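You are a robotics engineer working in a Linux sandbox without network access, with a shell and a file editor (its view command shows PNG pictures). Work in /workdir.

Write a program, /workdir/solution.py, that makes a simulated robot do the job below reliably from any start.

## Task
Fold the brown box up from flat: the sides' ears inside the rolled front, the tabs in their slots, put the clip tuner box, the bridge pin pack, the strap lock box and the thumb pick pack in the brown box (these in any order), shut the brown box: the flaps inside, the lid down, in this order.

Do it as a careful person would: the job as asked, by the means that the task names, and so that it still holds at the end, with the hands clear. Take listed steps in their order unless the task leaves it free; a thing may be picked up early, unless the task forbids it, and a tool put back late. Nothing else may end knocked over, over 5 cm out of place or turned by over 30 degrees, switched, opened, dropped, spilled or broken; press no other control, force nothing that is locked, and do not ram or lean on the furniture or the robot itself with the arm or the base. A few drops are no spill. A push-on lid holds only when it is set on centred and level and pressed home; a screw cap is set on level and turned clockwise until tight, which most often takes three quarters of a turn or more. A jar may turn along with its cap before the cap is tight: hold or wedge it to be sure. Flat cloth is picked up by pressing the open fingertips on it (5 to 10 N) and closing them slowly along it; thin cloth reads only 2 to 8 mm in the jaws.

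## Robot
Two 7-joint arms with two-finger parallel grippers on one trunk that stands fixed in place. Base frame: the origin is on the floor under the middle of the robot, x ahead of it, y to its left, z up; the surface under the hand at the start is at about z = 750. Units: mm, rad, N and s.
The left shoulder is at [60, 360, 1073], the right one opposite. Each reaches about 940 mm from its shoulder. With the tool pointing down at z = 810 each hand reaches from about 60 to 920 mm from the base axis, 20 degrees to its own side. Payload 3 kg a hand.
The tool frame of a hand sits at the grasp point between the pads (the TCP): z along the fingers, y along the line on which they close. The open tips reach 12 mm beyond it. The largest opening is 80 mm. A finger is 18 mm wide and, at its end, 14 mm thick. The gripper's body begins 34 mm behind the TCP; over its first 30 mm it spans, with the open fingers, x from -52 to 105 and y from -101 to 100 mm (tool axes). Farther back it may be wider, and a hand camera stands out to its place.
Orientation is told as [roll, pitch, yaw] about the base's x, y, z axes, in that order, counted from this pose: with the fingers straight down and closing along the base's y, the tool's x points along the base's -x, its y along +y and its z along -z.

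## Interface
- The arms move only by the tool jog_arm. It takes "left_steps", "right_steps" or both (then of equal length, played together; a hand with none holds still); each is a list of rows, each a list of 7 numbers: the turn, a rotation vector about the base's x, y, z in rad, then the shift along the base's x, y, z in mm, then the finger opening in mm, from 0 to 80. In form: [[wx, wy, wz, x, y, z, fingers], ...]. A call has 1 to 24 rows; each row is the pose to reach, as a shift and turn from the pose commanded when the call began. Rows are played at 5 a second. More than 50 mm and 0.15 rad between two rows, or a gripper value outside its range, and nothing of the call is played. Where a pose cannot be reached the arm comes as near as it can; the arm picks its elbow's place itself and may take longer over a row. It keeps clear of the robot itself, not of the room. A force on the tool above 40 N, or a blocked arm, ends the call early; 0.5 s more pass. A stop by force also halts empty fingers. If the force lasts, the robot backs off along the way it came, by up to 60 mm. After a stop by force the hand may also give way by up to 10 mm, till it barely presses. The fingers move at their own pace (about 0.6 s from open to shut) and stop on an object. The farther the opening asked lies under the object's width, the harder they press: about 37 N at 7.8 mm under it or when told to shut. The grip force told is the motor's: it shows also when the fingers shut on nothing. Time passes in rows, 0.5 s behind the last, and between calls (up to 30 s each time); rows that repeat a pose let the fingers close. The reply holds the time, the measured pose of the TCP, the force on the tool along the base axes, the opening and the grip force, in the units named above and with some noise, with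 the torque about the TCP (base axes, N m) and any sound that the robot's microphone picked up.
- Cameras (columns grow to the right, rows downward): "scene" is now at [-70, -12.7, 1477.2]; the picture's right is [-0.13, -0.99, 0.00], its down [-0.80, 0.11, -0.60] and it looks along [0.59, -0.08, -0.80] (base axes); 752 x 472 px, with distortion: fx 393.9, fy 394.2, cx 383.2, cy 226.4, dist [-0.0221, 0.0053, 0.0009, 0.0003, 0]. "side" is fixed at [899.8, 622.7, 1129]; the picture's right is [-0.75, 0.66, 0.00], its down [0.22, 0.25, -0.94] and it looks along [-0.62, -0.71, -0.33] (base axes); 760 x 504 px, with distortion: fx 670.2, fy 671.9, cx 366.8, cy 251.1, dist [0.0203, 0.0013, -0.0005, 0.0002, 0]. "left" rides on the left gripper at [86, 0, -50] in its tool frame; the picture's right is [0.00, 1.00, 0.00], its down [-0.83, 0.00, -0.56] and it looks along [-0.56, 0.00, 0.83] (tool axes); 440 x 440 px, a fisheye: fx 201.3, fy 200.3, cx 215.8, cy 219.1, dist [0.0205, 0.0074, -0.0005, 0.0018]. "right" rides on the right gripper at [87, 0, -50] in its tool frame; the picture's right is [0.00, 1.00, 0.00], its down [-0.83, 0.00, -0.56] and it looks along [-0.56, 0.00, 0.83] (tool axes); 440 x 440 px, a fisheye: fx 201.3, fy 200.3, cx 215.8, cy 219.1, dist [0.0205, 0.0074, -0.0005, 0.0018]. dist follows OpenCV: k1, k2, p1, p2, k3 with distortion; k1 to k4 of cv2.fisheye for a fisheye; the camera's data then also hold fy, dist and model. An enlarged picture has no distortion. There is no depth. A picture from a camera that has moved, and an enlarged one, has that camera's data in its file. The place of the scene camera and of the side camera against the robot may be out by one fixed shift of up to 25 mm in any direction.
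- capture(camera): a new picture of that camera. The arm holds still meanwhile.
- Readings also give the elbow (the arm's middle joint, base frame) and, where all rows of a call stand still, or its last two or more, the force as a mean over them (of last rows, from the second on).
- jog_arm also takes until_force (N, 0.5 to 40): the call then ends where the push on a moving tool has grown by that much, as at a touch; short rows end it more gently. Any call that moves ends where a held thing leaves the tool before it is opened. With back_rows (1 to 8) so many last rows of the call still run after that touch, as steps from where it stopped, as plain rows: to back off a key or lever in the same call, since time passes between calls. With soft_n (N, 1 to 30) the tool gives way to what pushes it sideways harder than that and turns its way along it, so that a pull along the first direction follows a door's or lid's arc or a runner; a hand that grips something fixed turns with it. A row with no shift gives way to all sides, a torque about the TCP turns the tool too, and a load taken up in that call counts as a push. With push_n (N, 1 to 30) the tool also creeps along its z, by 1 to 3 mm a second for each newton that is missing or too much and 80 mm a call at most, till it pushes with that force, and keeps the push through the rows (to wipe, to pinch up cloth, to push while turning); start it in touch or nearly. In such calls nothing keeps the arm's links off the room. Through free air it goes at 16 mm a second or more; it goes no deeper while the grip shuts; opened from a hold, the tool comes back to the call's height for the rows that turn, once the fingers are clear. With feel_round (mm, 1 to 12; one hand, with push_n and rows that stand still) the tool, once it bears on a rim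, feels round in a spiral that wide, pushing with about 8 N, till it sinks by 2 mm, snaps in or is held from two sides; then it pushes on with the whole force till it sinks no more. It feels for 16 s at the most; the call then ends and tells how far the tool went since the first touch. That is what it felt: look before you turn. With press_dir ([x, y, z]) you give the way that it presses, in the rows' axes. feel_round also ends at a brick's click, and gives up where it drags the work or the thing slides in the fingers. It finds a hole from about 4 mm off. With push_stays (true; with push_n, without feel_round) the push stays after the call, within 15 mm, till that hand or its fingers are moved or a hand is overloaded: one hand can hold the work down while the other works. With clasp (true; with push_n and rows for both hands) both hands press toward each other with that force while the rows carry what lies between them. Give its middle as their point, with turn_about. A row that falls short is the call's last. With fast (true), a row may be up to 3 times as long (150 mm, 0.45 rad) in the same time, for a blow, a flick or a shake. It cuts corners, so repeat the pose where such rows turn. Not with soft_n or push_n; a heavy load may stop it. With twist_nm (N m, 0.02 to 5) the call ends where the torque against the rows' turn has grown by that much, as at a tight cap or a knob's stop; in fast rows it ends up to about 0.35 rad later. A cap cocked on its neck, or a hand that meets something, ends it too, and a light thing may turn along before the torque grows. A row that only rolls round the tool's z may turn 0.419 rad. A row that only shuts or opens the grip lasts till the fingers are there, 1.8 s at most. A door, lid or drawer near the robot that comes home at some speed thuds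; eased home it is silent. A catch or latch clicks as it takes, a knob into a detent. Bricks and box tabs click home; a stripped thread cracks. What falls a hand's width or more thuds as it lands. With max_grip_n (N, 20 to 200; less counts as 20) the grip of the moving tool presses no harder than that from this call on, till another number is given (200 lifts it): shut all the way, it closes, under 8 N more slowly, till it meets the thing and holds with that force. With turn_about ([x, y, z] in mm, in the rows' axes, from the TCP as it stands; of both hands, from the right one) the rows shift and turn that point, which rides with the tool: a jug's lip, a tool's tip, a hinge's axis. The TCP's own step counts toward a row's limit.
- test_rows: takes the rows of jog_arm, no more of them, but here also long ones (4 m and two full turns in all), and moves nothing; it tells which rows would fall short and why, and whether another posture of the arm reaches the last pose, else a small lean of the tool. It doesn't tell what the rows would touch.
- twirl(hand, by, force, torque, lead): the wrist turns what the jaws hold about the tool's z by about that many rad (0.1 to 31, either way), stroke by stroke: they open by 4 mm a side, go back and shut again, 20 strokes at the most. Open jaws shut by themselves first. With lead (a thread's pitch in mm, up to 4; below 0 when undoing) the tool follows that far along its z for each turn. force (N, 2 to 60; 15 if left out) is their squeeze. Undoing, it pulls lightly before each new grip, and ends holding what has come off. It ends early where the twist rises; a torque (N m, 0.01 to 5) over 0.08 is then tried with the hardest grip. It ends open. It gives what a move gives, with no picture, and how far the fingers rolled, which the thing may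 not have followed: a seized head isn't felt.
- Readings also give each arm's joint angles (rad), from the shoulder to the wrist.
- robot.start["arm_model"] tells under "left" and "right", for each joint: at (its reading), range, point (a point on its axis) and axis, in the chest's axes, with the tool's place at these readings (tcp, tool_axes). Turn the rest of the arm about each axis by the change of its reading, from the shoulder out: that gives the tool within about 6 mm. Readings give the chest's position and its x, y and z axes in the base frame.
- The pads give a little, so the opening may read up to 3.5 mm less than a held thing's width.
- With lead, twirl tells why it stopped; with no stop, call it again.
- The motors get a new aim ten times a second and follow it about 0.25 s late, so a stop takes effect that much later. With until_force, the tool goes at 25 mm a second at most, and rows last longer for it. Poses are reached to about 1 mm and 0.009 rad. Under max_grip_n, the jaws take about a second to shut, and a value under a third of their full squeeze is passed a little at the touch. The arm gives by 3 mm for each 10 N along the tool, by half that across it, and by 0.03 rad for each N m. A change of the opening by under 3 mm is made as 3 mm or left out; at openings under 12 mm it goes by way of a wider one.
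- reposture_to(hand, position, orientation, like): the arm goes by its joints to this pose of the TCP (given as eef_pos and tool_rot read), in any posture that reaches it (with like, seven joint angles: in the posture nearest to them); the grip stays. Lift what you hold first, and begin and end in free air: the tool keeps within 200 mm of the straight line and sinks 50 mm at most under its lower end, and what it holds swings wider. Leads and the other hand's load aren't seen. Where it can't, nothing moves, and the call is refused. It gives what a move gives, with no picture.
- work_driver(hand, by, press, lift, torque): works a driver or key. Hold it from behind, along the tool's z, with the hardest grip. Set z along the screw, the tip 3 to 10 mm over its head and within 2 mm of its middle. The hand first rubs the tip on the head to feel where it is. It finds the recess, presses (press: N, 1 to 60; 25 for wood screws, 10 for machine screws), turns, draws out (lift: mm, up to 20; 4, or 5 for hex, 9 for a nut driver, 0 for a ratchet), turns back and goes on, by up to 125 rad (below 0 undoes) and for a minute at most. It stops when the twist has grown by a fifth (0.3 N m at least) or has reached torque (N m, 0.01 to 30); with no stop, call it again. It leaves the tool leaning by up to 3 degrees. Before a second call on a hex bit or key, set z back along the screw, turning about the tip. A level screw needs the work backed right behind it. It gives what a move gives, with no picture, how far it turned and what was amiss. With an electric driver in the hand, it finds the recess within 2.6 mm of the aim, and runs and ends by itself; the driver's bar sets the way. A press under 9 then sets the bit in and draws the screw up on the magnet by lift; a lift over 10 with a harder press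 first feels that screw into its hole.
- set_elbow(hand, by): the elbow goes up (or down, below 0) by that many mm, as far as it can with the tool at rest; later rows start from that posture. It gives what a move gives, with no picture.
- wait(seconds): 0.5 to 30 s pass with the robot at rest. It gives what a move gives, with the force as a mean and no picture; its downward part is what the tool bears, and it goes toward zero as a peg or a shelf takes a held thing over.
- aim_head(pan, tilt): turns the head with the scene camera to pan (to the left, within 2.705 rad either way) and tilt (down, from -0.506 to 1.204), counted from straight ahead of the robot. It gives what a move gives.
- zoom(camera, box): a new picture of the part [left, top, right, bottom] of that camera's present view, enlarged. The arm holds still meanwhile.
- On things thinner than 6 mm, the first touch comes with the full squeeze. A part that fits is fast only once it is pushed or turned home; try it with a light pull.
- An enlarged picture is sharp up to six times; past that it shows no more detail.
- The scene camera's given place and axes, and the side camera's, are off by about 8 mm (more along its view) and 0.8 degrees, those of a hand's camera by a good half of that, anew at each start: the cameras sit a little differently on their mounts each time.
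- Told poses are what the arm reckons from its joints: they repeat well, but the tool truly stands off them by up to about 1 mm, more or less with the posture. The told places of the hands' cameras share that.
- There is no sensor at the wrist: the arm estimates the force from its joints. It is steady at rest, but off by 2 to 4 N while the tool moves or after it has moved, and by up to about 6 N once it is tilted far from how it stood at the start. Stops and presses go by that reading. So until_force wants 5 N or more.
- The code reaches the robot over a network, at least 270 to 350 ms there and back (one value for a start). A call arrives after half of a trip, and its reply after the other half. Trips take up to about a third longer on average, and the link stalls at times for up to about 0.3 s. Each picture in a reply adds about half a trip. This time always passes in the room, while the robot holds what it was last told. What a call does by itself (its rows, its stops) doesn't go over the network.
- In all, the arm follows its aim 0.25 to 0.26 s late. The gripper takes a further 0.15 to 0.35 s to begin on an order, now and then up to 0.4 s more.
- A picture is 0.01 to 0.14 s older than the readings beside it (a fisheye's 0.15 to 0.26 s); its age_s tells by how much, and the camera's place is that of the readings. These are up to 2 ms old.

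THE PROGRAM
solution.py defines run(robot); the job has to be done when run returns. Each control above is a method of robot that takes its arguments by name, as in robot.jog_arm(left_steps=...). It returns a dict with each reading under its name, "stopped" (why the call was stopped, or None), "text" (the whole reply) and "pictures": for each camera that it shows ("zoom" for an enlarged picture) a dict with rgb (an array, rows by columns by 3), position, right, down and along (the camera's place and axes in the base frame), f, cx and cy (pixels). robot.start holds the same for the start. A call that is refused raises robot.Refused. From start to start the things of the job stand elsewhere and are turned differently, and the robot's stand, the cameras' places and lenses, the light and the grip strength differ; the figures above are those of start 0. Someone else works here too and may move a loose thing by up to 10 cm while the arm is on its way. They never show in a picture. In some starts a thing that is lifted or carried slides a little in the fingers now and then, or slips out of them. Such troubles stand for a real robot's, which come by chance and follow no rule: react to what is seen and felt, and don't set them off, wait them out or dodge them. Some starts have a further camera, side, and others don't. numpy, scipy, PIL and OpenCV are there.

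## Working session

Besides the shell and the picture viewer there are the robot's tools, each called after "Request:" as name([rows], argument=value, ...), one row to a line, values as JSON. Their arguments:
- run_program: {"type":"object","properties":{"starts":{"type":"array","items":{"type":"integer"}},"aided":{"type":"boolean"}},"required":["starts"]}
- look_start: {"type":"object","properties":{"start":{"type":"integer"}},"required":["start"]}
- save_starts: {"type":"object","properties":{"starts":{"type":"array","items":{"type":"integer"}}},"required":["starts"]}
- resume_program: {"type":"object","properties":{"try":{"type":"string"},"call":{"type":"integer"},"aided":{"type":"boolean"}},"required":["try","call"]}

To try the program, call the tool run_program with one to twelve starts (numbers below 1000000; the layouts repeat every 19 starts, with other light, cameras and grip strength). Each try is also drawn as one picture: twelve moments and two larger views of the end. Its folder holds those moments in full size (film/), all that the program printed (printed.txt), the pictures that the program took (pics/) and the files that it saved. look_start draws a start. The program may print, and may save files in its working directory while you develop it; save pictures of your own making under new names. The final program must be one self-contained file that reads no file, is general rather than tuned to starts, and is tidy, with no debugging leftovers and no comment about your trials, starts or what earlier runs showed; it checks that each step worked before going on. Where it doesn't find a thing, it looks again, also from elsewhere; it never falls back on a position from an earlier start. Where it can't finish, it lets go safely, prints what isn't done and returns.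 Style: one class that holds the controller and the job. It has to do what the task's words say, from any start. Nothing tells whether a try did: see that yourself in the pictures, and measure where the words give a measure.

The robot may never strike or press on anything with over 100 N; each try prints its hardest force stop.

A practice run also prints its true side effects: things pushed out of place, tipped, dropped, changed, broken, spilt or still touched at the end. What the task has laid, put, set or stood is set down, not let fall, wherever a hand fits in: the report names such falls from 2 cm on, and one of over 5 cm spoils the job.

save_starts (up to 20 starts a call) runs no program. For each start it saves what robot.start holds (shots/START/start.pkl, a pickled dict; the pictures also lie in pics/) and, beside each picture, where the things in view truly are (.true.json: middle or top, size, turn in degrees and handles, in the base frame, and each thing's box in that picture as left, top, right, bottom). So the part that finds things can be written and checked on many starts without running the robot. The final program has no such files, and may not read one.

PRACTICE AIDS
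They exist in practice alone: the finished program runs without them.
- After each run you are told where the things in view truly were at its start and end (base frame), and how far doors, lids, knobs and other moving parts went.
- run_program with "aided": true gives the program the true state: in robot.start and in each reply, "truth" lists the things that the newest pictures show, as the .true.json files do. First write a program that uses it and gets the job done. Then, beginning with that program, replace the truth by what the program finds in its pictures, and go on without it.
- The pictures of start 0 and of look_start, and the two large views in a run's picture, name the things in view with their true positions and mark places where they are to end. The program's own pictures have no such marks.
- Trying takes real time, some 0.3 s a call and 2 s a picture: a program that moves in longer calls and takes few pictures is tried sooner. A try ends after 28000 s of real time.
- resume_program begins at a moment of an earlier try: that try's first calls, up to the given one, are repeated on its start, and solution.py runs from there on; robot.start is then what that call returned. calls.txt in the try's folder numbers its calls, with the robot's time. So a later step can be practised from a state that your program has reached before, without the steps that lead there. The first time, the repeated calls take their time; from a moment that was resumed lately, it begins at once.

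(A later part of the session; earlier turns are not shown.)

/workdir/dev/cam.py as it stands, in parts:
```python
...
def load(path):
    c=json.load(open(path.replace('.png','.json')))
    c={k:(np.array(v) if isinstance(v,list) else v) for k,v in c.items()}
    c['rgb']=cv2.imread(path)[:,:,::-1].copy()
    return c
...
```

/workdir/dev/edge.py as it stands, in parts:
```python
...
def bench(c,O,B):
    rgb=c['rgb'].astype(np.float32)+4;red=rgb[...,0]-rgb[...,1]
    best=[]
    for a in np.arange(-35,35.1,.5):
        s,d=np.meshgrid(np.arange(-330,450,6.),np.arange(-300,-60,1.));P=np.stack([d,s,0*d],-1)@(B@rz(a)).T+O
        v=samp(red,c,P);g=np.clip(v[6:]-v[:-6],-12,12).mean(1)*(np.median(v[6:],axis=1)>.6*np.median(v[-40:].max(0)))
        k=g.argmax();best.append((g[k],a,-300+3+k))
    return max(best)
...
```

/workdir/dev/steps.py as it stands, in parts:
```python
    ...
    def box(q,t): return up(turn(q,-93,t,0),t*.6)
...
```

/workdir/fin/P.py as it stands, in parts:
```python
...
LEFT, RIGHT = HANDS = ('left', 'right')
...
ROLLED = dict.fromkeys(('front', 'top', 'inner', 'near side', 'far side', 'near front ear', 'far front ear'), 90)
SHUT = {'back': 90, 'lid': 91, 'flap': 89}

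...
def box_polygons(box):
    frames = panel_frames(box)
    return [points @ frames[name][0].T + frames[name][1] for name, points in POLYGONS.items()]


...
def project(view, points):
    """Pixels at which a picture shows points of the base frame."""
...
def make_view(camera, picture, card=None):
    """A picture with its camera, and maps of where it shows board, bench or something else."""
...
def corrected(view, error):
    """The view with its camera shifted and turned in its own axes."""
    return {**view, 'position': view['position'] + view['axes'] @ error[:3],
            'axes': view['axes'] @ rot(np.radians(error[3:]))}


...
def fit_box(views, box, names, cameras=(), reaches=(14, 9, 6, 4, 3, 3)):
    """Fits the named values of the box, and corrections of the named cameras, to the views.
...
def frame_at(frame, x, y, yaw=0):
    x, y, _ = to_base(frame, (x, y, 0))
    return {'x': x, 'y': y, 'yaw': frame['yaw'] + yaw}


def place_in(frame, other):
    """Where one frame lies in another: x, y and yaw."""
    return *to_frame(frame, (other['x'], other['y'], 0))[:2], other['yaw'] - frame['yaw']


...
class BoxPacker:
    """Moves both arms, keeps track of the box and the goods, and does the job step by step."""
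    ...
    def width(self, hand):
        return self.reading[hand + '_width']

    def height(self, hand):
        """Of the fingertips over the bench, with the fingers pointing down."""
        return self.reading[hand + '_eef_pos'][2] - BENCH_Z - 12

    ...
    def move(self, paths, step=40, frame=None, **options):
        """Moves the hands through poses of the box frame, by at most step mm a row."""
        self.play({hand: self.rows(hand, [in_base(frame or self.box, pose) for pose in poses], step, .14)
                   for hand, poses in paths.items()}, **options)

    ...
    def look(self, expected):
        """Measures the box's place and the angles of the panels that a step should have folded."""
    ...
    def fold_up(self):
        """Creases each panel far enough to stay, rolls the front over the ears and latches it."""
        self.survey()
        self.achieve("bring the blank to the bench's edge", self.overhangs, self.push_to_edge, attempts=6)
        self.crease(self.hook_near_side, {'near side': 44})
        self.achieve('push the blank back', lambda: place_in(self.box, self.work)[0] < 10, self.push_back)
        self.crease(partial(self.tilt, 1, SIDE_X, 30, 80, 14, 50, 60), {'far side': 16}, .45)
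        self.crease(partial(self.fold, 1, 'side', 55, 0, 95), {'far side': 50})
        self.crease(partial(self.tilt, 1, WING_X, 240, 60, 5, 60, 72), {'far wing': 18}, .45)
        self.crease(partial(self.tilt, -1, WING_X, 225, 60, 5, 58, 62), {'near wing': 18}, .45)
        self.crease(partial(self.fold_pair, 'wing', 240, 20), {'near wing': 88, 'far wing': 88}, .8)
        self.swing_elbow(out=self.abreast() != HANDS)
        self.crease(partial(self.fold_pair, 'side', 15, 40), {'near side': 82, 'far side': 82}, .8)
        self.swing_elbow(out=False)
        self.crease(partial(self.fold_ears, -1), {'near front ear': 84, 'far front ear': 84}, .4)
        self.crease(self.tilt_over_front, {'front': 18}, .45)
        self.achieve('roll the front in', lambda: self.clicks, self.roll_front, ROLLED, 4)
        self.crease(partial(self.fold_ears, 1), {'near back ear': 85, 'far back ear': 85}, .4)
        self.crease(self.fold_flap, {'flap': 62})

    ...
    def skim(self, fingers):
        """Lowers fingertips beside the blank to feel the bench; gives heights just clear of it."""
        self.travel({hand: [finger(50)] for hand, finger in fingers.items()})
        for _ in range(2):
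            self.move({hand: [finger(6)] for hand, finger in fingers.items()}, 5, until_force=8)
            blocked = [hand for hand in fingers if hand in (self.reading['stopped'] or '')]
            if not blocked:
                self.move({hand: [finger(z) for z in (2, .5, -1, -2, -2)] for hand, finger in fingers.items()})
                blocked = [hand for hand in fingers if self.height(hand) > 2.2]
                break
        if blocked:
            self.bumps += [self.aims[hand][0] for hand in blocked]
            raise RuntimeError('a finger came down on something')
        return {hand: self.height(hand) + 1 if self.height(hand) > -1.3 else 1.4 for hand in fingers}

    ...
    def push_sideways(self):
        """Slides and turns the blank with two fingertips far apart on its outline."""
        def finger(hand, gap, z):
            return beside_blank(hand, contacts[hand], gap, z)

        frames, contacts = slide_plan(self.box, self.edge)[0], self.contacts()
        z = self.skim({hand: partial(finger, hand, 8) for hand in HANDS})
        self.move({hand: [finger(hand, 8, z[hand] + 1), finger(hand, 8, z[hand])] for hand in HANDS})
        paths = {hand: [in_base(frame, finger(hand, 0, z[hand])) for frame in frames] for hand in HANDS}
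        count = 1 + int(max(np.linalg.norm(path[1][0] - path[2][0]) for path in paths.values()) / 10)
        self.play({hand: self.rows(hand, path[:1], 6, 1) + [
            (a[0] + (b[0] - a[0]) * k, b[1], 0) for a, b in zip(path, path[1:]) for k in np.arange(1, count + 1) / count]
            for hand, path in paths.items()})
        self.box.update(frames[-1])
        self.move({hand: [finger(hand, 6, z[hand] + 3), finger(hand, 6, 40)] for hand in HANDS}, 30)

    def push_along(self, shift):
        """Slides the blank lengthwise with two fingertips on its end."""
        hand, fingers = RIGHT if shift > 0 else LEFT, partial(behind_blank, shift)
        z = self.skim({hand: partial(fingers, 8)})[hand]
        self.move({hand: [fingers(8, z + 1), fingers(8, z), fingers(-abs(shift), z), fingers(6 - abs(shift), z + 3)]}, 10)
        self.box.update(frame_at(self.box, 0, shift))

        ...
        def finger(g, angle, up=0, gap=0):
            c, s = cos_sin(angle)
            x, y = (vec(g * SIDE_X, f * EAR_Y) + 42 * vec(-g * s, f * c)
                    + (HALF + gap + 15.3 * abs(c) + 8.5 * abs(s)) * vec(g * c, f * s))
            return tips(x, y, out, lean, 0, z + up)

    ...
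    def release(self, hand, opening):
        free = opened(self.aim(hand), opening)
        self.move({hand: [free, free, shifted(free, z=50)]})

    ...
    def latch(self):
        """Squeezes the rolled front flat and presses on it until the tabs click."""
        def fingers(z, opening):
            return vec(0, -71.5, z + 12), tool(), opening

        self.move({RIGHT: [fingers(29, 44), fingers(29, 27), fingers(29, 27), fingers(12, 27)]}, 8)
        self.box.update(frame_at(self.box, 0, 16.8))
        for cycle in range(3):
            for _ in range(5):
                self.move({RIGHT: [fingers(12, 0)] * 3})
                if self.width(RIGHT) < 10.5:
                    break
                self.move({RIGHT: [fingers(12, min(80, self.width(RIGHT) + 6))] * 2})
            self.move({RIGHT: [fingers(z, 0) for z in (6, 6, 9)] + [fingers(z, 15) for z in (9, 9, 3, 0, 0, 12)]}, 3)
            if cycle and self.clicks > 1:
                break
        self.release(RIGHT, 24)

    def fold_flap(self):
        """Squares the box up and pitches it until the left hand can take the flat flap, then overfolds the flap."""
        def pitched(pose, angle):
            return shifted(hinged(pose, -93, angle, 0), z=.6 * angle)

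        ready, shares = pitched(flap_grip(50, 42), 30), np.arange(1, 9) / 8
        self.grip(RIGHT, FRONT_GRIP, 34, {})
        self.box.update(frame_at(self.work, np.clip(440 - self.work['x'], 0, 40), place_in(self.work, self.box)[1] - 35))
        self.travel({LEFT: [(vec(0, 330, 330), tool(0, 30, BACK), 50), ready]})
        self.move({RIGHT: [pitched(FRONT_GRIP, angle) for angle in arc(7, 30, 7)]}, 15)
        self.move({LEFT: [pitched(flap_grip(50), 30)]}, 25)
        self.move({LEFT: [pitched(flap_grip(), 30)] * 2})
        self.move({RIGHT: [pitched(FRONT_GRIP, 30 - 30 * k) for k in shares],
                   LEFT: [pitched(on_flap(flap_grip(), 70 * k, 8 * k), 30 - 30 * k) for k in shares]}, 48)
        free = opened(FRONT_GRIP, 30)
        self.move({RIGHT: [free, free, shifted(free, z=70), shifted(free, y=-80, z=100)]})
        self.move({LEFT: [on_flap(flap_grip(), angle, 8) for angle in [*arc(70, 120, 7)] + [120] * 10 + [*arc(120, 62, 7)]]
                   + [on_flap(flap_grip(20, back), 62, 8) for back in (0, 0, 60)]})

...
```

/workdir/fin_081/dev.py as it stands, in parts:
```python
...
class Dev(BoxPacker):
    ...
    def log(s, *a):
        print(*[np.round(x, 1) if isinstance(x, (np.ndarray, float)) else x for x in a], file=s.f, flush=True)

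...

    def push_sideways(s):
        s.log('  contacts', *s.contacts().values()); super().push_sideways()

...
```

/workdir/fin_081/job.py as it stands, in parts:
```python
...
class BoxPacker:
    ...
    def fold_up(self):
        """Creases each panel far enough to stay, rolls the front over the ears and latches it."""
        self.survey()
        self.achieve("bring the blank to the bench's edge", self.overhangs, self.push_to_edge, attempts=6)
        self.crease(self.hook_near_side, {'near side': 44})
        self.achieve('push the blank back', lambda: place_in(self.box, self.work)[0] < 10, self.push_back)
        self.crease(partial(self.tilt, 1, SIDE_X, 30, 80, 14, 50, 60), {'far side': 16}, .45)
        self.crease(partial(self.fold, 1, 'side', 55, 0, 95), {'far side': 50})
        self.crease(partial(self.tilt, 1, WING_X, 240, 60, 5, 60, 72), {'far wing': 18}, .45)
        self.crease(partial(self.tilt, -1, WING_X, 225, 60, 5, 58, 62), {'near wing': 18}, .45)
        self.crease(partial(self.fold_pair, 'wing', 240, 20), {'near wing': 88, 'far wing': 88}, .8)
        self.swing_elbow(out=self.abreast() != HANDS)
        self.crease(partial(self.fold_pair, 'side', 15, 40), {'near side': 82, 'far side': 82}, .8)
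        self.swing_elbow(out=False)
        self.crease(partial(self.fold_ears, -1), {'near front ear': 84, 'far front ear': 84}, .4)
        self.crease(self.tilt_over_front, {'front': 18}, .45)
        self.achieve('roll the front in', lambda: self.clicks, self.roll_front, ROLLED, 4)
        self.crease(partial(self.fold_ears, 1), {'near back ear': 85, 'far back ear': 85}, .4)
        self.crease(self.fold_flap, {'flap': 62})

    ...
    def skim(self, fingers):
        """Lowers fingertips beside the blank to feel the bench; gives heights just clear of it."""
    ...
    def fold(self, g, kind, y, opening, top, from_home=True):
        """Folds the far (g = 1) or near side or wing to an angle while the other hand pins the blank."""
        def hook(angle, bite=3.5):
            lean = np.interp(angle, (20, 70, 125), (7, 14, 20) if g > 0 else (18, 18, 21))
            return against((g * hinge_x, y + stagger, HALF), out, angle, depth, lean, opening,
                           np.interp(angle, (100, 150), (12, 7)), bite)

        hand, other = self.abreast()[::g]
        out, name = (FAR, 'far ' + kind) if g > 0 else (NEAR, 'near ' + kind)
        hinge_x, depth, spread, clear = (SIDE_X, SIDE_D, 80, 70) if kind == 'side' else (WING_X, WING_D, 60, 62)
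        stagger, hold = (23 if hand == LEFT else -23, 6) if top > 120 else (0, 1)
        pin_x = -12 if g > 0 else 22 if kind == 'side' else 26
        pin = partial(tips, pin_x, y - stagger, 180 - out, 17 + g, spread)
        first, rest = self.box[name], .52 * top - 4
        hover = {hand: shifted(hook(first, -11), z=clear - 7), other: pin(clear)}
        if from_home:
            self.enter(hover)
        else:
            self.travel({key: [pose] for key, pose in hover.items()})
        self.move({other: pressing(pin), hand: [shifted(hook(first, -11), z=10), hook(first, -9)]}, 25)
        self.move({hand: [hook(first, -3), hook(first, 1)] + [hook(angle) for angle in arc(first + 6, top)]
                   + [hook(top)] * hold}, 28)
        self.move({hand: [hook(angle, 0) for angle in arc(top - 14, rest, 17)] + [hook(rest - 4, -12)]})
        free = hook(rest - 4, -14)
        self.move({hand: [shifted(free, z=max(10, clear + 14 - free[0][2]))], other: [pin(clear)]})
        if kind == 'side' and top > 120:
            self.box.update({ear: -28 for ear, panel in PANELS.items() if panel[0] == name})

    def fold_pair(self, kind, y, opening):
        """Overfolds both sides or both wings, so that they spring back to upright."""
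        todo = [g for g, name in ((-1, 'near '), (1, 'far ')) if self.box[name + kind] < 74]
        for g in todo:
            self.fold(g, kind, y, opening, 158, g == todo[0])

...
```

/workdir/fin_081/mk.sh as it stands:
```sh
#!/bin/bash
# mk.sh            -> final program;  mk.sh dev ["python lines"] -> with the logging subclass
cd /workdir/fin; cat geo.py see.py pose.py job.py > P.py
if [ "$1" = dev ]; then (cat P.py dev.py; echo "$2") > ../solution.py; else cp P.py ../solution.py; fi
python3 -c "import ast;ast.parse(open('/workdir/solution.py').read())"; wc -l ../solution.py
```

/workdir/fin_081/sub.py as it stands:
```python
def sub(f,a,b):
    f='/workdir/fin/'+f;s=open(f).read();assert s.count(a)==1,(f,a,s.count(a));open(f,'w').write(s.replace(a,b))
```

```bash
cd /workdir/fin; python3 - <<'EOF'
from sub import sub
sub('job.py', '''        """Squeezes the rolled front flat and presses on it until the tabs click."""''', '''        """Squeezes the rolled front flat, then presses on it in a loose hold until the tabs click, and once more."""''')
sub('job.py', '''        self.box.update(frame_at(self.box, 0, 16.8))
        for cycle in range(3):
            for _ in range(5):
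                self.move({RIGHT: [fingers(12, 0)] * 3})
                if self.width(RIGHT) < 10.5:
                    break
                self.move({RIGHT: [fingers(12, min(80, self.width(RIGHT) + 6))] * 2})
            self.move({RIGHT: [fingers(z, 0) for z in (6, 6, 9)] + [fingers(z, 15) for z in (9, 9, 3, 0, 0, 12)]}, 3)
            if cycle and self.clicks > 1:
                break
        self.release(RIGHT, 24)
''', '''        for _ in range(5):
            self.move({RIGHT: [fingers(12, 0)] * 3})
            if self.width(RIGHT) < 10.5:
                break
            self.move({RIGHT: [fingers(12, min(80, self.width(RIGHT) + 6))] * 2})
        for opening in (9.3, 9.3, 8.6, 9.9, 8, 9.3):
            latched = self.clicks > 1
            self.move({RIGHT: [fingers(12, 15)] * 2 + [fingers(z, opening) for z in (12, 12, 0, 0, 0, 7)]}, 3)
            if latched:
                break
        self.release(RIGHT, 80)
        self.box.update(frame_at(self.box, 0, 16.8))
''')
sub('job.py', "place_in(self.work, self.box)[1] - 35))", "place_in(self.work, self.box)[1] - 18))")
sub('job.py', "lambda: self.clicks, self.roll_front, ROLLED, 4)", "lambda: self.clicks, self.roll_front, SPRUNG, 4)")
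sub('geo.py', "SHUT = {", "SPRUNG = {'front': 52, 'top': 52, 'inner': 64}   # the rolled front while it is not latched\nSHUT = {")
sub('job.py', '''        """Lowers fingertips beside the blank to feel the bench; gives heights just clear of it."""''', '''        """Lowers fingertips beside the blank; gives the heights to ask for that keep them just clear of the bench."""''')
sub('job.py', "[finger(z) for z in (2, .5, -1, -2, -2)]", "[finger(z) for z in (3, 1.5, 1.5, 1.5)]")
sub('job.py', "if self.height(hand) > 2.2]", "if self.height(hand) > 3.5]")
sub('job.py', "return {hand: self.height(hand) + 1 if self.height(hand) > -1.3 else 1.4 for hand in fingers}", "return {hand: 2.3 - self.height(hand) for hand in fingers}")
sub('job.py', "self.move({hand: [finger(hand, 8, z[hand] + 1), finger(hand, 8, z[hand])] for hand in HANDS})", "self.move({hand: [finger(hand, 8, z[hand])] for hand in HANDS})")
sub('job.py', "[fingers(8, z + 1), fingers(8, z), fingers(-abs(shift), z)", "[fingers(8, z), fingers(-abs(shift), z)")
EOF
./mk.sh; cat > t8.py <<'EOF'
import pickle,sys,numpy as np,cv2
from P import *
import P
class R:
    start=None
def views_of(L): return [corrected(make_view(c,{**p,'rgb':cv2.imdecode(p['rgb'],1)},L['card'][c]),L['errors'][c]) for c,p in L['pics']]
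for L in pickle.load(open('/workdir/runs/081_start8/looks.pkl','rb'))[-4:]:
    s=BoxPacker.__new__(BoxPacker);vs=dict(zip(HANDS,views_of(L)));s.view=lambda h:vs[h];s.clicks=0;s.box=dict(L['before'])
    s.box.update({'near side':80,'far side':81,'near front ear':82,'far front ear':82})
    s.look(SPRUNG);t=L['truth']
    print(np.round(place_in(t,s.box),1),{k:(round(s.box[k]),t.get(k)) for k in SPRUNG},fit_box(s.views,s.box,['x'],reaches=(3,))[2])
    ims=[]
    for v in s.views:
        im=cv2.resize(v['rgb'].astype(np.uint8)[:,:,::-1],None,fx=1.6,fy=1.6)
        for p in box_polygons(s.box): cv2.polylines(im,[(project(v,p)*1.6).astype(np.int32)],True,(0,255,0),1)
        ims.append(im)
    cv2.imwrite('/tmp/v.png',np.hstack(ims))
EOF
python3 t8.py
```

```text
1428 ../solution.py
[-1.6  2.   0.7] {'front': (48, 51.3), 'top': (49, 47.8), 'inner': (61, 63.2)} 0.7380952380952381
[-2.1 -5.9 -0.2] {'front': (54, 51.4), 'top': (52, 45.3), 'inner': (65, 64.3)} 0.7983193277310925
[-1.9  0.1 -0.3] {'front': (48, 51.4), 'top': (30, 53.3), 'inner': (64, 35.9)} 0.9037800687285223
[-1.5 -1.7  0.1] {'front': (50, 51.4), 'top': (30, 53.3), 'inner': (64, 35.9)} 0.84
```

```bash
cd /workdir/fin; python3 - <<'EOF'
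from sub import sub
sub('job.py', "partial(self.fold_pair, 'wing', 240, 20), {'near wing': 88, 'far wing': 88}, .8)", "partial(self.fold_pair, 'wing', 240, 20, 169), {'near wing': 91, 'far wing': 91}, .92)")
sub('job.py', "partial(self.fold_pair, 'side', 15, 40), {", "partial(self.fold_pair, 'side', 15, 40, 158), {")
sub('job.py', "def fold_pair(self, kind, y, opening):", "def fold_pair(self, kind, y, opening, top):")
sub('job.py', "if self.box[name + kind] < 74]", "if self.box[name + kind] < top / 2]")
sub('job.py', "self.fold(g, kind, y, opening, 158, g == todo[0])", "self.fold(g, kind, y, opening, top, g == todo[0])")
sub('job.py', "pin_x = -12 if g > 0 else 22 if kind == 'side' else 26", "pin_x = -12 * g if g > 0 or self.box['far ' + kind] > 65 else 22 if kind == 'side' else 26")
sub('dev.py', "    def push_sideways(s):", "    def skim(s, fingers):\n        z = super().skim(fingers); s.log('  skim', *map(float, z.values())); return z\n\n    def push_sideways(s):")
EOF
./mk.sh dev
```

```text
1594 ../solution.py
```

Request:
run_program(starts=[6,10,15,9,8,21,23,32,35,36], aided=true)

```text
start 6: the program ran to its end; ended at 712 s after 324 calls; force stops 0; side effects: none; picture: runs/088_start6/film.png
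truly, at the start (base frame, mm): brown box middle [448.0, -22.0, 751.0], turned 26.0 degrees; clip tuner box middle [370.0, -266.0, 759.0], turned -83.0 degrees; brown box inside top [447.0, -20.0, 753.0], turned 26.0 degrees; bridge pin pack middle [451.0, 413.0, 758.0], turned -79.0 degrees; strap lock box middle [536.0, -332.0, 759.0], turned -94.0 degrees; thumb pick pack middle [565.0, 379.0, 758.0], turned 85.0 degrees; brown box inner wall middle [523.0, -178.0, 751.0], turned to 0.0 degrees (shut 90.0, open 0.0); cross screwdriver middle [645.0, 270.0, 765.0], turned -97.0 degrees; brown box wall top middle [511.0, -152.0, 751.0], turned to -0.0 degrees (shut 90.0, open 0.0); brown box right lid wing middle [423.0, 224.0, 751.0], turned to 0.0 degrees (shut 90.0, open 0.0); brown box front wall middle [499.0, -127.0, 751.0], turned to -0.0 degrees (shut 90.0, open 0.0); brown box left front ear middle [414.0, -168.0, 751.0], turned to -0.0 degrees (shut 90.0, open 0.0); brown box right back ear middle [482.0, 124.0, 751.0], turned to 0.0 degrees (shut 90.0, open 0.0); brown box right front ear middle [584.0, -87.0, 751.0], turned to -0.0 degrees (shut 90.0, open 0.0); largest hex key middle [726.0, 281.0, 765.0], turned to -0.0 degrees (shut 0.0, open 180.0); second hex key middle [732.0, 286.0, 765.0], turned to -0.0 degrees (shut 0.0, open 180.0)
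truly, at the end (base frame, mm): brown box middle [463.0, -38.0, 751.0], turned 1.0 degrees; clip tuner box middle [440.0, -70.0, 762.0], turned -179.0 degrees; brown box inside top [463.0, -37.0, 753.0], turned 1.0 degrees; bridge pin pack middle [501.0, -65.0, 761.0], turned -88.0 degrees; strap lock box middle [486.0, 3.0, 762.0], turned -179.0 degrees; thumb pick pack middle [432.0, -1.0, 761.0], turned 92.0 degrees; brown box wall top middle [464.0, -127.0, 802.0], turned to 84.6 degrees (shut 90.0, open 0.0); brown box right front ear middle [504.0, -126.0, 777.0], turned to 89.6 degrees (shut 90.0, open 0.0); brown box front wall middle [464.0, -130.0, 777.0], turned to 89.5 degrees (shut 90.0, open 0.0); brown box inner wall middle [464.0, -123.0, 777.0], turned to 94.5 degrees (shut 90.0, open 0.0); brown box lid flap middle [464.0, -119.0, 777.0], turned to 86.2 degrees (shut 90.0, open 0.0); brown box left front ear middle [424.0, -127.0, 777.0], turned to 89.6 degrees (shut 90.0, open 0.0); cross screwdriver middle [645.0, 270.0, 765.0], turned -97.0 degrees; brown box lid middle [463.0, -32.0, 799.0], turned to 93.6 degrees (shut 90.0, open 0.0); brown box right side middle [532.0, -38.0, 777.0], turned to 89.8 degrees (shut 90.0, open 0.0); brown box right lid wing middle [528.0, -34.0, 780.0], turned to 89.9 degrees (shut 90.0, open 0.0)
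truly, parts that move: brown box inner wall turns from 90 (shut) to 0 (open) degrees: 0 at the start, 0 to 105.5 on the way, 94.5 at the end; brown box wall top turns from 90 (shut) to 0 (open) degrees: -0 at the start, -0 to 96.2 on the way, 84.6 at the end; brown box right lid wing turns from 90 (shut) to 0 (open) degrees: 0 at the start, -0.1 to 169.6 on the way, 89.9 at the end; brown box front wall turns from 90 (shut) to 0 (open) degrees: -0 at the start, -0.1 to 90.5 on the way, 89.5 at the end; brown box left front ear turns from 90 (shut) to 0 (open) degrees: -0 at the start, -57.1 to 154.7 on the way, 89.6 at the end; brown box right back ear turns from 90 (shut) to 0 (open) degrees: 0 at the start, -56.5 to 91.9 on the way, 89.5 at the end; brown box right front ear turns from 90 (shut) to 0 (open) degrees: -0 at the start, -57.3 to 90 on the way, 89.6 at the end; largest hex key turns from 0 (shut) to 180 (open) degrees: -0 at the start, -0 to -0 on the way, -0 at the end

start 10: the program ran to its end; ended at 807 s after 363 calls; force stops 0; side effects: none; picture: runs/088_start10/film.png
truly, at the start (base frame, mm): brown box middle [371.0, -71.0, 751.0], turned 18.0 degrees; clip tuner box middle [270.0, -312.0, 759.0], turned -87.0 degrees; brown box inside top [370.0, -70.0, 753.0], turned 18.0 degrees; bridge pin pack middle [370.0, 397.0, 758.0], turned -150.0 degrees; strap lock box middle [412.0, -322.0, 759.0], turned -11.0 degrees; thumb pick pack middle [420.0, 295.0, 758.0], turned -64.0 degrees; largest hex key middle [627.0, 280.0, 765.0], turned to -0.0 degrees (shut 0.0, open 180.0); second hex key middle [633.0, 286.0, 765.0], turned to -0.0 degrees (shut 0.0, open 180.0); third hex key middle [637.0, 292.0, 765.0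], turned to -0.0 degrees (shut 0.0, open 180.0); smallest hex key middle [641.0, 297.0, 765.0], turned to -0.0 degrees (shut 0.0, open 180.0); folding hex key set middle [635.0, 280.0, 761.0], turned -78.0 degrees; cross screwdriver middle [545.0, 270.0, 765.0], turned -97.0 degrees; felt polishing block middle [630.0, 120.0, 763.0], turned -18.0 degrees; felt oiling block middle [612.0, 30.0, 763.0], turned 18.0 degrees; pencil middle [740.0, 375.0, 754.0], turned -40.0 degrees; microfibre cloth middle [637.0, -252.0, 753.0], its own corners [[502.0, -140.0, 753.0], [523.0, -378.0, 754.0], [764.0, -359.0, 753.0], [743.0, -121.0, 753.0]], 100% lying open
truly, at the end (base frame, mm): brown box middle [415.0, -80.0, 751.0], turned 1.0 degrees; clip tuner box middle [397.0, -109.0, 762.0], turned -178.0 degrees; brown box inside top [415.0, -78.0, 753.0], turned 1.0 degrees; bridge pin pack middle [453.0, -106.0, 761.0], turned -90.0 degrees; strap lock box middle [437.0, -36.0, 762.0], turned 2.0 degrees; thumb pick pack middle [381.0, -43.0, 761.0], turned -88.0 degrees; brown box wall top middle [416.0, -169.0, 802.0], turned to 85.0 degrees (shut 90.0, open 0.0); brown box right front ear middle [456.0, -168.0, 777.0], turned to 89.6 degrees (shut 90.0, open 0.0); brown box front wall middle [416.0, -172.0, 777.0], turned to 89.4 degrees (shut 90.0, open 0.0); brown box inner wall middle [416.0, -165.0, 777.0], turned to 94.2 degrees (shut 90.0, open 0.0); brown box lid flap middle [416.0, -160.0, 777.0], turned to 86.3 degrees (shut 90.0, open 0.0); cross screwdriver middle [545.0, 270.0, 765.0], turned -97.0 degrees; brown box left front ear middle [376.0, -169.0, 777.0], turned to 89.6 degrees (shut 90.0, open 0.0); brown box lid middle [415.0, -73.0, 800.0],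 turned to 93.4 degrees (shut 90.0, open 0.0); largest hex key middle [627.0, 280.0, 765.0], turned to -0.0 degrees (shut 0.0, open 180.0); brown box right side middle [484.0, -79.0, 777.0], turned to 90.0 degrees (shut 90.0, open 0.0)
truly, parts that move: largest hex key turns from 0 (shut) to 180 (open) degrees: -0 at the start, -0 to -0 on the way, -0 at the end; second hex key turns from 0 (shut) to 180 (open) degrees: -0 at the start, -0 to -0 on the way, -0 at the end; third hex key turns from 0 (shut) to 180 (open) degrees: -0 at the start, -0 to -0 on the way, -0 at the end; smallest hex key turns from 0 (shut) to 180 (open) degrees: -0 at the start, -0 to -0 on the way, -0 at the end; brown box wall top turns from 90 (shut) to 0 (open) degrees: -0 at the start, -0 to 97.7 on the way, 85 at the end; brown box front wall turns from 90 (shut) to 0 (open) degrees: -0 at the start, -0.1 to 90.6 on the way, 89.4 at the end; brown box right lid wing turns from 90 (shut) to 0 (open) degrees: 0 at the start, -0.1 to 172 on the way, 89.8 at the end; brown box inner wall turns from 90 (shut) to 0 (open) degrees: 0 at the start, 0 to 104.2 on the way, 94.2 at the end

start 15: the program ran to its end; ended at 758 s after 374 calls; force stops 4, the hardest at 61 N; side effects: none; picture: runs/088_start15/film.png
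truly, at the start (base frame, mm): brown box middle [527.0, -47.0, 751.0], turned 13.0 degrees; clip tuner box middle [432.0, -263.0, 759.0], turned -83.0 degrees; brown box inside top [527.0, -46.0, 753.0], turned 13.0 degrees; bridge pin pack middle [434.0, 388.0, 758.0], turned 17.0 degrees; strap lock box middle [591.0, -343.0, 759.0], turned -127.0 degrees; thumb pick pack middle [574.0, 342.0, 758.0], turned -75.0 degrees; cross screwdriver middle [695.0, 270.0, 765.0], turned -97.0 degrees; brown box right lid wing middle [558.0, 197.0, 751.0], turned to 0.0 degrees (shut 90.0, open 0.0); brown box left front ear middle [462.0, -183.0, 751.0], turned to -0.0 degrees (shut 90.0, open 0.0); brown box right back ear middle [593.0, 87.0, 751.0], turned to 0.0 degrees (shut 90.0, open 0.0); largest hex key middle [777.0, 280.0, 765.0], turned to -0.0 degrees (shut 0.0, open 180.0); brown box inner wall middle [566.0, -216.0, 751.0], turned to 0.0 degrees (shut 90.0, open 0.0); brown box wall top middle [560.0, -189.0, 751.0], turned to -0.0 degrees (shut 90.0, open 0.0); brown box lid middle [477.0, 175.0, 751.0], turned to 0.0 degrees (shut 90.0, open 0.0); second hex key middle [783.0, 286.0, 765.0], turned to -0.0 degrees (shut 0.0, open 180.0); brown box front wall middle [553.0, -161.0, 751.0], turned to -0.0 degrees (shut 90.0, open 0.0)
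truly, at the end (base frame, mm): brown box middle [470.0, -82.0, 751.0], turned 4.0 degrees; clip tuner box middle [448.0, -117.0, 762.0], turned -174.0 degrees; brown box inside top [470.0, -80.0, 753.0], turned 4.0 degrees; bridge pin pack middle [508.0, -108.0, 761.0], turned 94.0 degrees; strap lock box middle [497.0, -59.0, 762.0], turned -172.0 degrees; thumb pick pack middle [426.0, -71.0, 761.0], turned -85.0 degrees; brown box wall top middle [476.0, -170.0, 802.0], turned to 85.3 degrees (shut 90.0, open 0.0); brown box front wall middle [476.0, -173.0, 777.0], turned to 89.4 degrees (shut 90.0, open 0.0); brown box right front ear middle [516.0, -167.0, 776.0], turned to 89.6 degrees (shut 90.0, open 0.0); brown box inner wall middle [476.0, -166.0, 777.0], turned to 93.9 degrees (shut 90.0, open 0.0); brown box left front ear middle [436.0, -173.0, 777.0], turned to 89.7 degrees (shut 90.0, open 0.0); brown box right side middle [539.0, -77.0, 777.0], turned to 90.2 degrees (shut 90.0, open 0.0); cross screwdriver middle [695.0, 270.0, 765.0], turned -97.0 degrees; brown box lid middle [461.0, 51.0, 868.0], turned to 51.5 degrees (shut 90.0, open 0.0); brown box left side middle [401.0, -87.0, 777.0], turned to 88.9 degrees (shut 90.0, open 0.0); brown box lid flap middle [462.0, 35.0, 964.0], turned to 63.7 degrees (shut 90.0, open 0.0)
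truly, parts that move: brown box right lid wing turns from 90 (shut) to 0 (open) degrees: 0 at the start, -0.1 to 172 on the way, 93.2 at the end; brown box left front ear turns from 90 (shut) to 0 (open) degrees: -0 at the start, -58.1 to 153.1 on the way, 89.7 at the end; brown box right back ear turns from 90 (shut) to 0 (open) degrees: 0 at the start, -56.1 to 104.8 on the way, 90.2 at the end; largest hex key turns from 0 (shut) to 180 (open) degrees: -0 at the start, -0 to -0 on the way, -0 at the end; brown box inner wall turns from 90 (shut) to 0 (open) degrees: 0 at the start, 0 to 104.8 on the way, 93.9 at the end; brown box wall top turns from 90 (shut) to 0 (open) degrees: -0 at the start, -0 to 97.6 on the way, 85.3 at the end; brown box lid turns from 90 (shut) to 0 (open) degrees: 0 at the start, -2.4 to 98.1 on the way, 51.5 at the end; second hex key turns from 0 (shut) to 180 (open) degrees: -0 at the start, -0 to -0 on the way, -0 at the end
Trouble while trying to swing the lid over: stopped in row 9 (right hand): the force on the tool passed its limit at 40 N (the readings are from after the stop); the commanded pose is now the measured one
Trouble while trying to swing the lid over: stopped in row 5 (left hand): the force on the tool passed its limit at 50 N (the readings are from after the stop); the commanded pose is now the measured one
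Trouble while trying to swing the lid over: stopped in row 5 (left hand): the force on the tool passed its limit at 61 N (the readings are from after the stop); the commanded pose is now the measured one
Trouble while trying to swing the lid over: stopped in row 5 (left hand): the force on the tool passed its limit at 54 N (the readings are from after the stop); the commanded pose is now the measured one
Not done: shutting the box (could not swing the lid over).

start 9: the program ran to its end; ended at 695 s after 321 calls; force stops 0; side effects: none; picture: runs/088_start9/film.png
truly, at the start (base frame, mm): brown box middle [602.0, -53.0, 751.0], turned -11.0 degrees; clip tuner box middle [561.0, -379.0, 759.0], turned -51.0 degrees; brown box inside top [602.0, -51.0, 753.0], turned -11.0 degrees; bridge pin pack middle [575.0, 362.0, 758.0], turned -77.0 degrees; strap lock box middle [705.0, -387.0, 759.0], turned 65.0 degrees; thumb pick pack middle [694.0, 354.0, 758.0], turned -164.0 degrees; brown box left lid wing middle [562.0, 190.0, 751.0], turned to 0.0 degrees (shut 90.0, open 0.0); brown box lid flap middle [664.0, 276.0, 751.0], turned to 0.0 degrees (shut 90.0, open 0.0); brown box lid middle [644.0, 171.0, 751.0], turned to 0.0 degrees (shut 90.0, open 0.0); brown box inner wall middle [570.0, -223.0, 751.0], turned to 0.0 degrees (shut 90.0, open 0.0); brown box wall top middle [575.0, -196.0, 751.0], turned to -0.0 degrees (shut 90.0, open 0.0); brown box left back ear middle [531.0, 79.0, 751.0], turned to 0.0 degrees (shut 90.0, open 0.0); brown box front wall middle [580.0, -168.0, 751.0], turned to -0.0 degrees (shut 90.0, open 0.0); brown box right front ear middle [673.0, -186.0, 751.0], turned to -0.0 degrees (shut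 90.0, open 0.0); brown box right lid wing middle [728.0, 159.0, 751.0], turned to 0.0 degrees (shut 90.0, open 0.0); brown box back wall middle [624.0, 62.0, 751.0], turned to -0.0 degrees (shut 90.0, open 0.0)
truly, at the end (base frame, mm): brown box middle [565.0, -71.0, 751.0], turned -1.0 degrees; clip tuner box middle [541.0, -104.0, 762.0], turned 179.0 degrees; brown box inside top [565.0, -69.0, 753.0], turned -1.0 degrees; bridge pin pack middle [600.0, -100.0, 761.0], turned -93.0 degrees; strap lock box middle [595.0, -31.0, 762.0], turned -2.0 degrees; thumb pick pack middle [533.0, -35.0, 761.0], turned -94.0 degrees; brown box wall top middle [563.0, -160.0, 802.0], turned to 85.0 degrees (shut 90.0, open 0.0); brown box right front ear middle [603.0, -160.0, 777.0], turned to 89.6 degrees (shut 90.0, open 0.0); brown box front wall middle [563.0, -163.0, 777.0], turned to 89.4 degrees (shut 90.0, open 0.0); brown box inner wall middle [564.0, -156.0, 777.0], turned to 94.2 degrees (shut 90.0, open 0.0); brown box lid flap middle [564.0, -152.0, 775.0], turned to 86.0 degrees (shut 90.0, open 0.0); brown box left front ear middle [524.0, -159.0, 777.0], turned to 89.6 degrees (shut 90.0, open 0.0); brown box lid middle [565.0, -65.0, 798.0], turned to 93.8 degrees (shut 90.0, open 0.0); brown box right side middle [634.0, -72.0, 777.0], turned to 89.7 degrees (shut 90.0, open 0.0); brown box right lid wing middle [629.0, -68.0, 779.0], turned to 89.8 degrees (shut 90.0, open 0.0); brown box left lid wing middle [500.0, -66.0, 779.0], turned to 87.9 degrees (shut 90.0, open 0.0)
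truly, parts that move: brown box left lid wing turns from 90 (shut) to 0 (open) degrees: 0 at the start, -0.1 to 159.3 on the way, 87.9 at the end; brown box lid flap turns from 90 (shut) to 0 (open) degrees: 0 at the start, 0 to 109.8 on the way, 86 at the end; brown box lid turns from 90 (shut) to 0 (open) degrees: 0 at the start, -3.4 to 93.8 on the way, 93.8 at the end; brown box inner wall turns from 90 (shut) to 0 (open) degrees: 0 at the start, 0 to 105.9 on the way, 94.2 at the end; brown box wall top turns from 90 (shut) to 0 (open) degrees: -0 at the start, -0 to 97.2 on the way, 85 at the end; brown box left back ear turns from 90 (shut) to 0 (open) degrees: 0 at the start, -55.4 to 172 on the way, 93.5 at the end; brown box front wall turns from 90 (shut) to 0 (open) degrees: -0 at the start, -0.1 to 90.5 on the way, 89.4 at the end; brown box right front ear turns from 90 (shut) to 0 (open) degrees: -0 at the start, -51.6 to 90.1 on the way, 89.6 at the end
Trouble while trying to fold the front: row 1 steps farther than a row can; nothing moved
Trouble while trying to pack the thumb pick pack: the thumb pick pack has moved

start 8: the program ran to its end; ended at 740 s after 358 calls; force stops 0; side effects: none; picture: runs/088_start8/film.png
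truly, at the start (base frame, mm): brown box middle [485.0, -165.0, 751.0], turned 6.0 degrees; clip tuner box middle [469.0, -442.0, 759.0], turned -82.0 degrees; brown box inside top [485.0, -163.0, 753.0], turned 6.0 degrees; bridge pin pack middle [438.0, 317.0, 758.0], turned 7.0 degrees; strap lock box middle [546.0, -430.0, 759.0], turned -75.0 degrees; thumb pick pack middle [619.0, 248.0, 758.0], turned -78.0 degrees; brown box lid flap middle [448.0, 168.0, 751.0], turned to 0.0 degrees (shut 90.0, open 0.0); brown box right lid wing middle [543.0, 74.0, 751.0], turned to 0.0 degrees (shut 90.0, open 0.0); brown box lid middle [460.0, 62.0, 751.0], turned to 0.0 degrees (shut 90.0, open 0.0); cross screwdriver middle [695.0, 170.0, 765.0], turned -97.0 degrees; brown box left lid wing middle [376.0, 56.0, 751.0], turned to 0.0 degrees (shut 90.0, open 0.0); brown box right back ear middle [566.0, -39.0, 751.0], turned to 0.0 degrees (shut 90.0, open 0.0); brown box back wall middle [472.0, -49.0, 751.0], turned to -0.0 degrees (shut 90.0, open 0.0); brown box inner wall middle [504.0, -337.0, 751.0], turned to 0.0 degrees (shut 90.0, open 0.0); brown box wall top middle [501.0, -309.0, 751.0], turned to -0.0 degrees (shut 90.0, open 0.0); brown box left front ear middle [405.0, -292.0, 751.0], turned to -0.0 degrees (shut 90.0, open 0.0)
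truly, at the end (base frame, mm): brown box middle [464.0, -121.0, 751.0], turned 0.0 degrees; clip tuner box middle [442.0, -154.0, 762.0], turned 179.0 degrees; brown box inside top [464.0, -120.0, 753.0], turned 0.0 degrees; bridge pin pack middle [498.0, -148.0, 761.0], turned 90.0 degrees; strap lock box middle [488.0, -80.0, 762.0], turned 180.0 degrees; thumb pick pack middle [432.0, -86.0, 761.0], turned -91.0 degrees; brown box wall top middle [464.0, -210.0, 802.0], turned to 88.1 degrees (shut 90.0, open 0.0); brown box right front ear middle [504.0, -210.0, 777.0], turned to 89.6 degrees (shut 90.0, open 0.0); brown box front wall middle [464.0, -213.0, 777.0], turned to 89.4 degrees (shut 90.0, open 0.0); brown box inner wall middle [464.0, -206.0, 777.0], turned to 91.1 degrees (shut 90.0, open 0.0); brown box lid flap middle [464.0, -202.0, 776.0], turned to 86.3 degrees (shut 90.0, open 0.0); brown box left front ear middle [424.0, -210.0, 777.0], turned to 89.6 degrees (shut 90.0, open 0.0); brown box lid middle [464.0, -115.0, 799.0], turned to 93.6 degrees (shut 90.0, open 0.0); brown box right side middle [533.0, -121.0, 777.0], turned to 89.9 degrees (shut 90.0, open 0.0); brown box right lid wing middle [528.0, -117.0, 779.0], turned to 89.7 degrees (shut 90.0, open 0.0); brown box left lid wing middle [399.0, -118.0, 779.0], turned to 89.8 degrees (shut 90.0, open 0.0)
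truly, parts that move: brown box lid flap turns from 90 (shut) to 0 (open) degrees: 0 at the start, 0 to 100.5 on the way, 86.3 at the end; brown box right lid wing turns from 90 (shut) to 0 (open) degrees: 0 at the start, -0.1 to 166.6 on the way, 89.7 at the end; brown box lid turns from 90 (shut) to 0 (open) degrees: 0 at the start, -3.5 to 93.6 on the way, 93.6 at the end; brown box left lid wing turns from 90 (shut) to 0 (open) degrees: 0 at the start, -0.2 to 167 on the way, 89.8 at the end; brown box right back ear turns from 90 (shut) to 0 (open) degrees: 0 at the start, -53.6 to 91 on the way, 89.5 at the end; brown box back wall turns from 90 (shut) to 0 (open) degrees: -0 at the start, -0 to 90.6 on the way, 88.2 at the end; brown box inner wall turns from 90 (shut) to 0 (open) degrees: 0 at the start, 0 to 99.7 on the way, 91.1 at the end; brown box wall top turns from 90 (shut) to 0 (open) degrees: -0 at the start, -0 to 96.5 on the way, 88.1 at the end
Trouble while trying to fold the far side: out of reach
Trouble while trying to pack the strap lock box: the strap lock box slipped out

start 21: the program ran to its end; ended at 862 s after 385 calls; force stops 0; side effects: none; picture: runs/088_start21/film.png
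truly, at the start (base frame, mm): brown box middle [486.0, -74.0, 751.0], turned -16.0 degrees; clip tuner box middle [390.0, -339.0, 759.0], turned -106.0 degrees; brown box inside top [486.0, -72.0, 753.0], turned -16.0 degrees; bridge pin pack middle [518.0, 341.0, 758.0], turned -59.0 degrees; strap lock box middle [580.0, -267.0, 759.0], turned -88.0 degrees; thumb pick pack middle [374.0, 267.0, 758.0], turned -127.0 degrees; brown box lid flap middle [580.0, 248.0, 751.0], turned to 0.0 degrees (shut 90.0, open 0.0); cross screwdriver middle [645.0, 270.0, 765.0], turned -97.0 degrees; brown box lid middle [550.0, 145.0, 751.0], turned to -0.0 degrees (shut 90.0, open 0.0); brown box right lid wing middle [632.0, 125.0, 751.0], turned to 0.0 degrees (shut 90.0, open 0.0); brown box left lid wing middle [470.0, 172.0, 751.0], turned to 0.0 degrees (shut 90.0, open 0.0); brown box inner wall middle [437.0, -240.0, 751.0], turned to -0.0 degrees (shut 90.0, open 0.0); largest hex key middle [727.0, 280.0, 765.0], turned to -0.0 degrees (shut 0.0, open 180.0); brown box wall top middle [445.0, -213.0, 751.0], turned to -0.0 degrees (shut 90.0, open 0.0); brown box right front ear middle [543.0, -213.0, 751.0], turned to -0.0 degrees (shut 90.0, open 0.0); second hex key middle [733.0, 286.0, 765.0], turned to -0.0 degrees (shut 0.0, open 180.0)
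truly, at the end (base frame, mm): brown box middle [462.0, -83.0, 751.0], turned 0.0 degrees; clip tuner box middle [442.0, -121.0, 762.0], turned 180.0 degrees; brown box inside top [462.0, -82.0, 753.0], turned 0.0 degrees; bridge pin pack middle [499.0, -108.0, 761.0], turned -89.0 degrees; strap lock box middle [489.0, -47.0, 762.0], turned -180.0 degrees; thumb pick pack middle [433.0, -53.0, 761.0], turned -90.0 degrees; brown box wall top middle [462.0, -172.0, 802.0], turned to 86.4 degrees (shut 90.0, open 0.0); brown box right front ear middle [502.0, -172.0, 777.0], turned to 89.6 degrees (shut 90.0, open 0.0); brown box front wall middle [462.0, -175.0, 777.0], turned to 89.4 degrees (shut 90.0, open 0.0); brown box inner wall middle [462.0, -168.0, 777.0], turned to 92.8 degrees (shut 90.0, open 0.0); brown box lid flap middle [462.0, -164.0, 774.0], turned to 85.2 degrees (shut 90.0, open 0.0); brown box left front ear middle [422.0, -172.0, 777.0], turned to 89.6 degrees (shut 90.0, open 0.0); cross screwdriver middle [619.0, 276.0, 765.0], turned -124.0 degrees; brown box lid middle [462.0, -76.0, 798.0], turned to 94.6 degrees (shut 90.0, open 0.0); brown box right side middle [531.0, -84.0, 777.0], turned to 89.8 degrees (shut 90.0, open 0.0); brown box right lid wing middle [527.0, -79.0, 778.0], turned to 90.2 degrees (shut 90.0, open 0.0)
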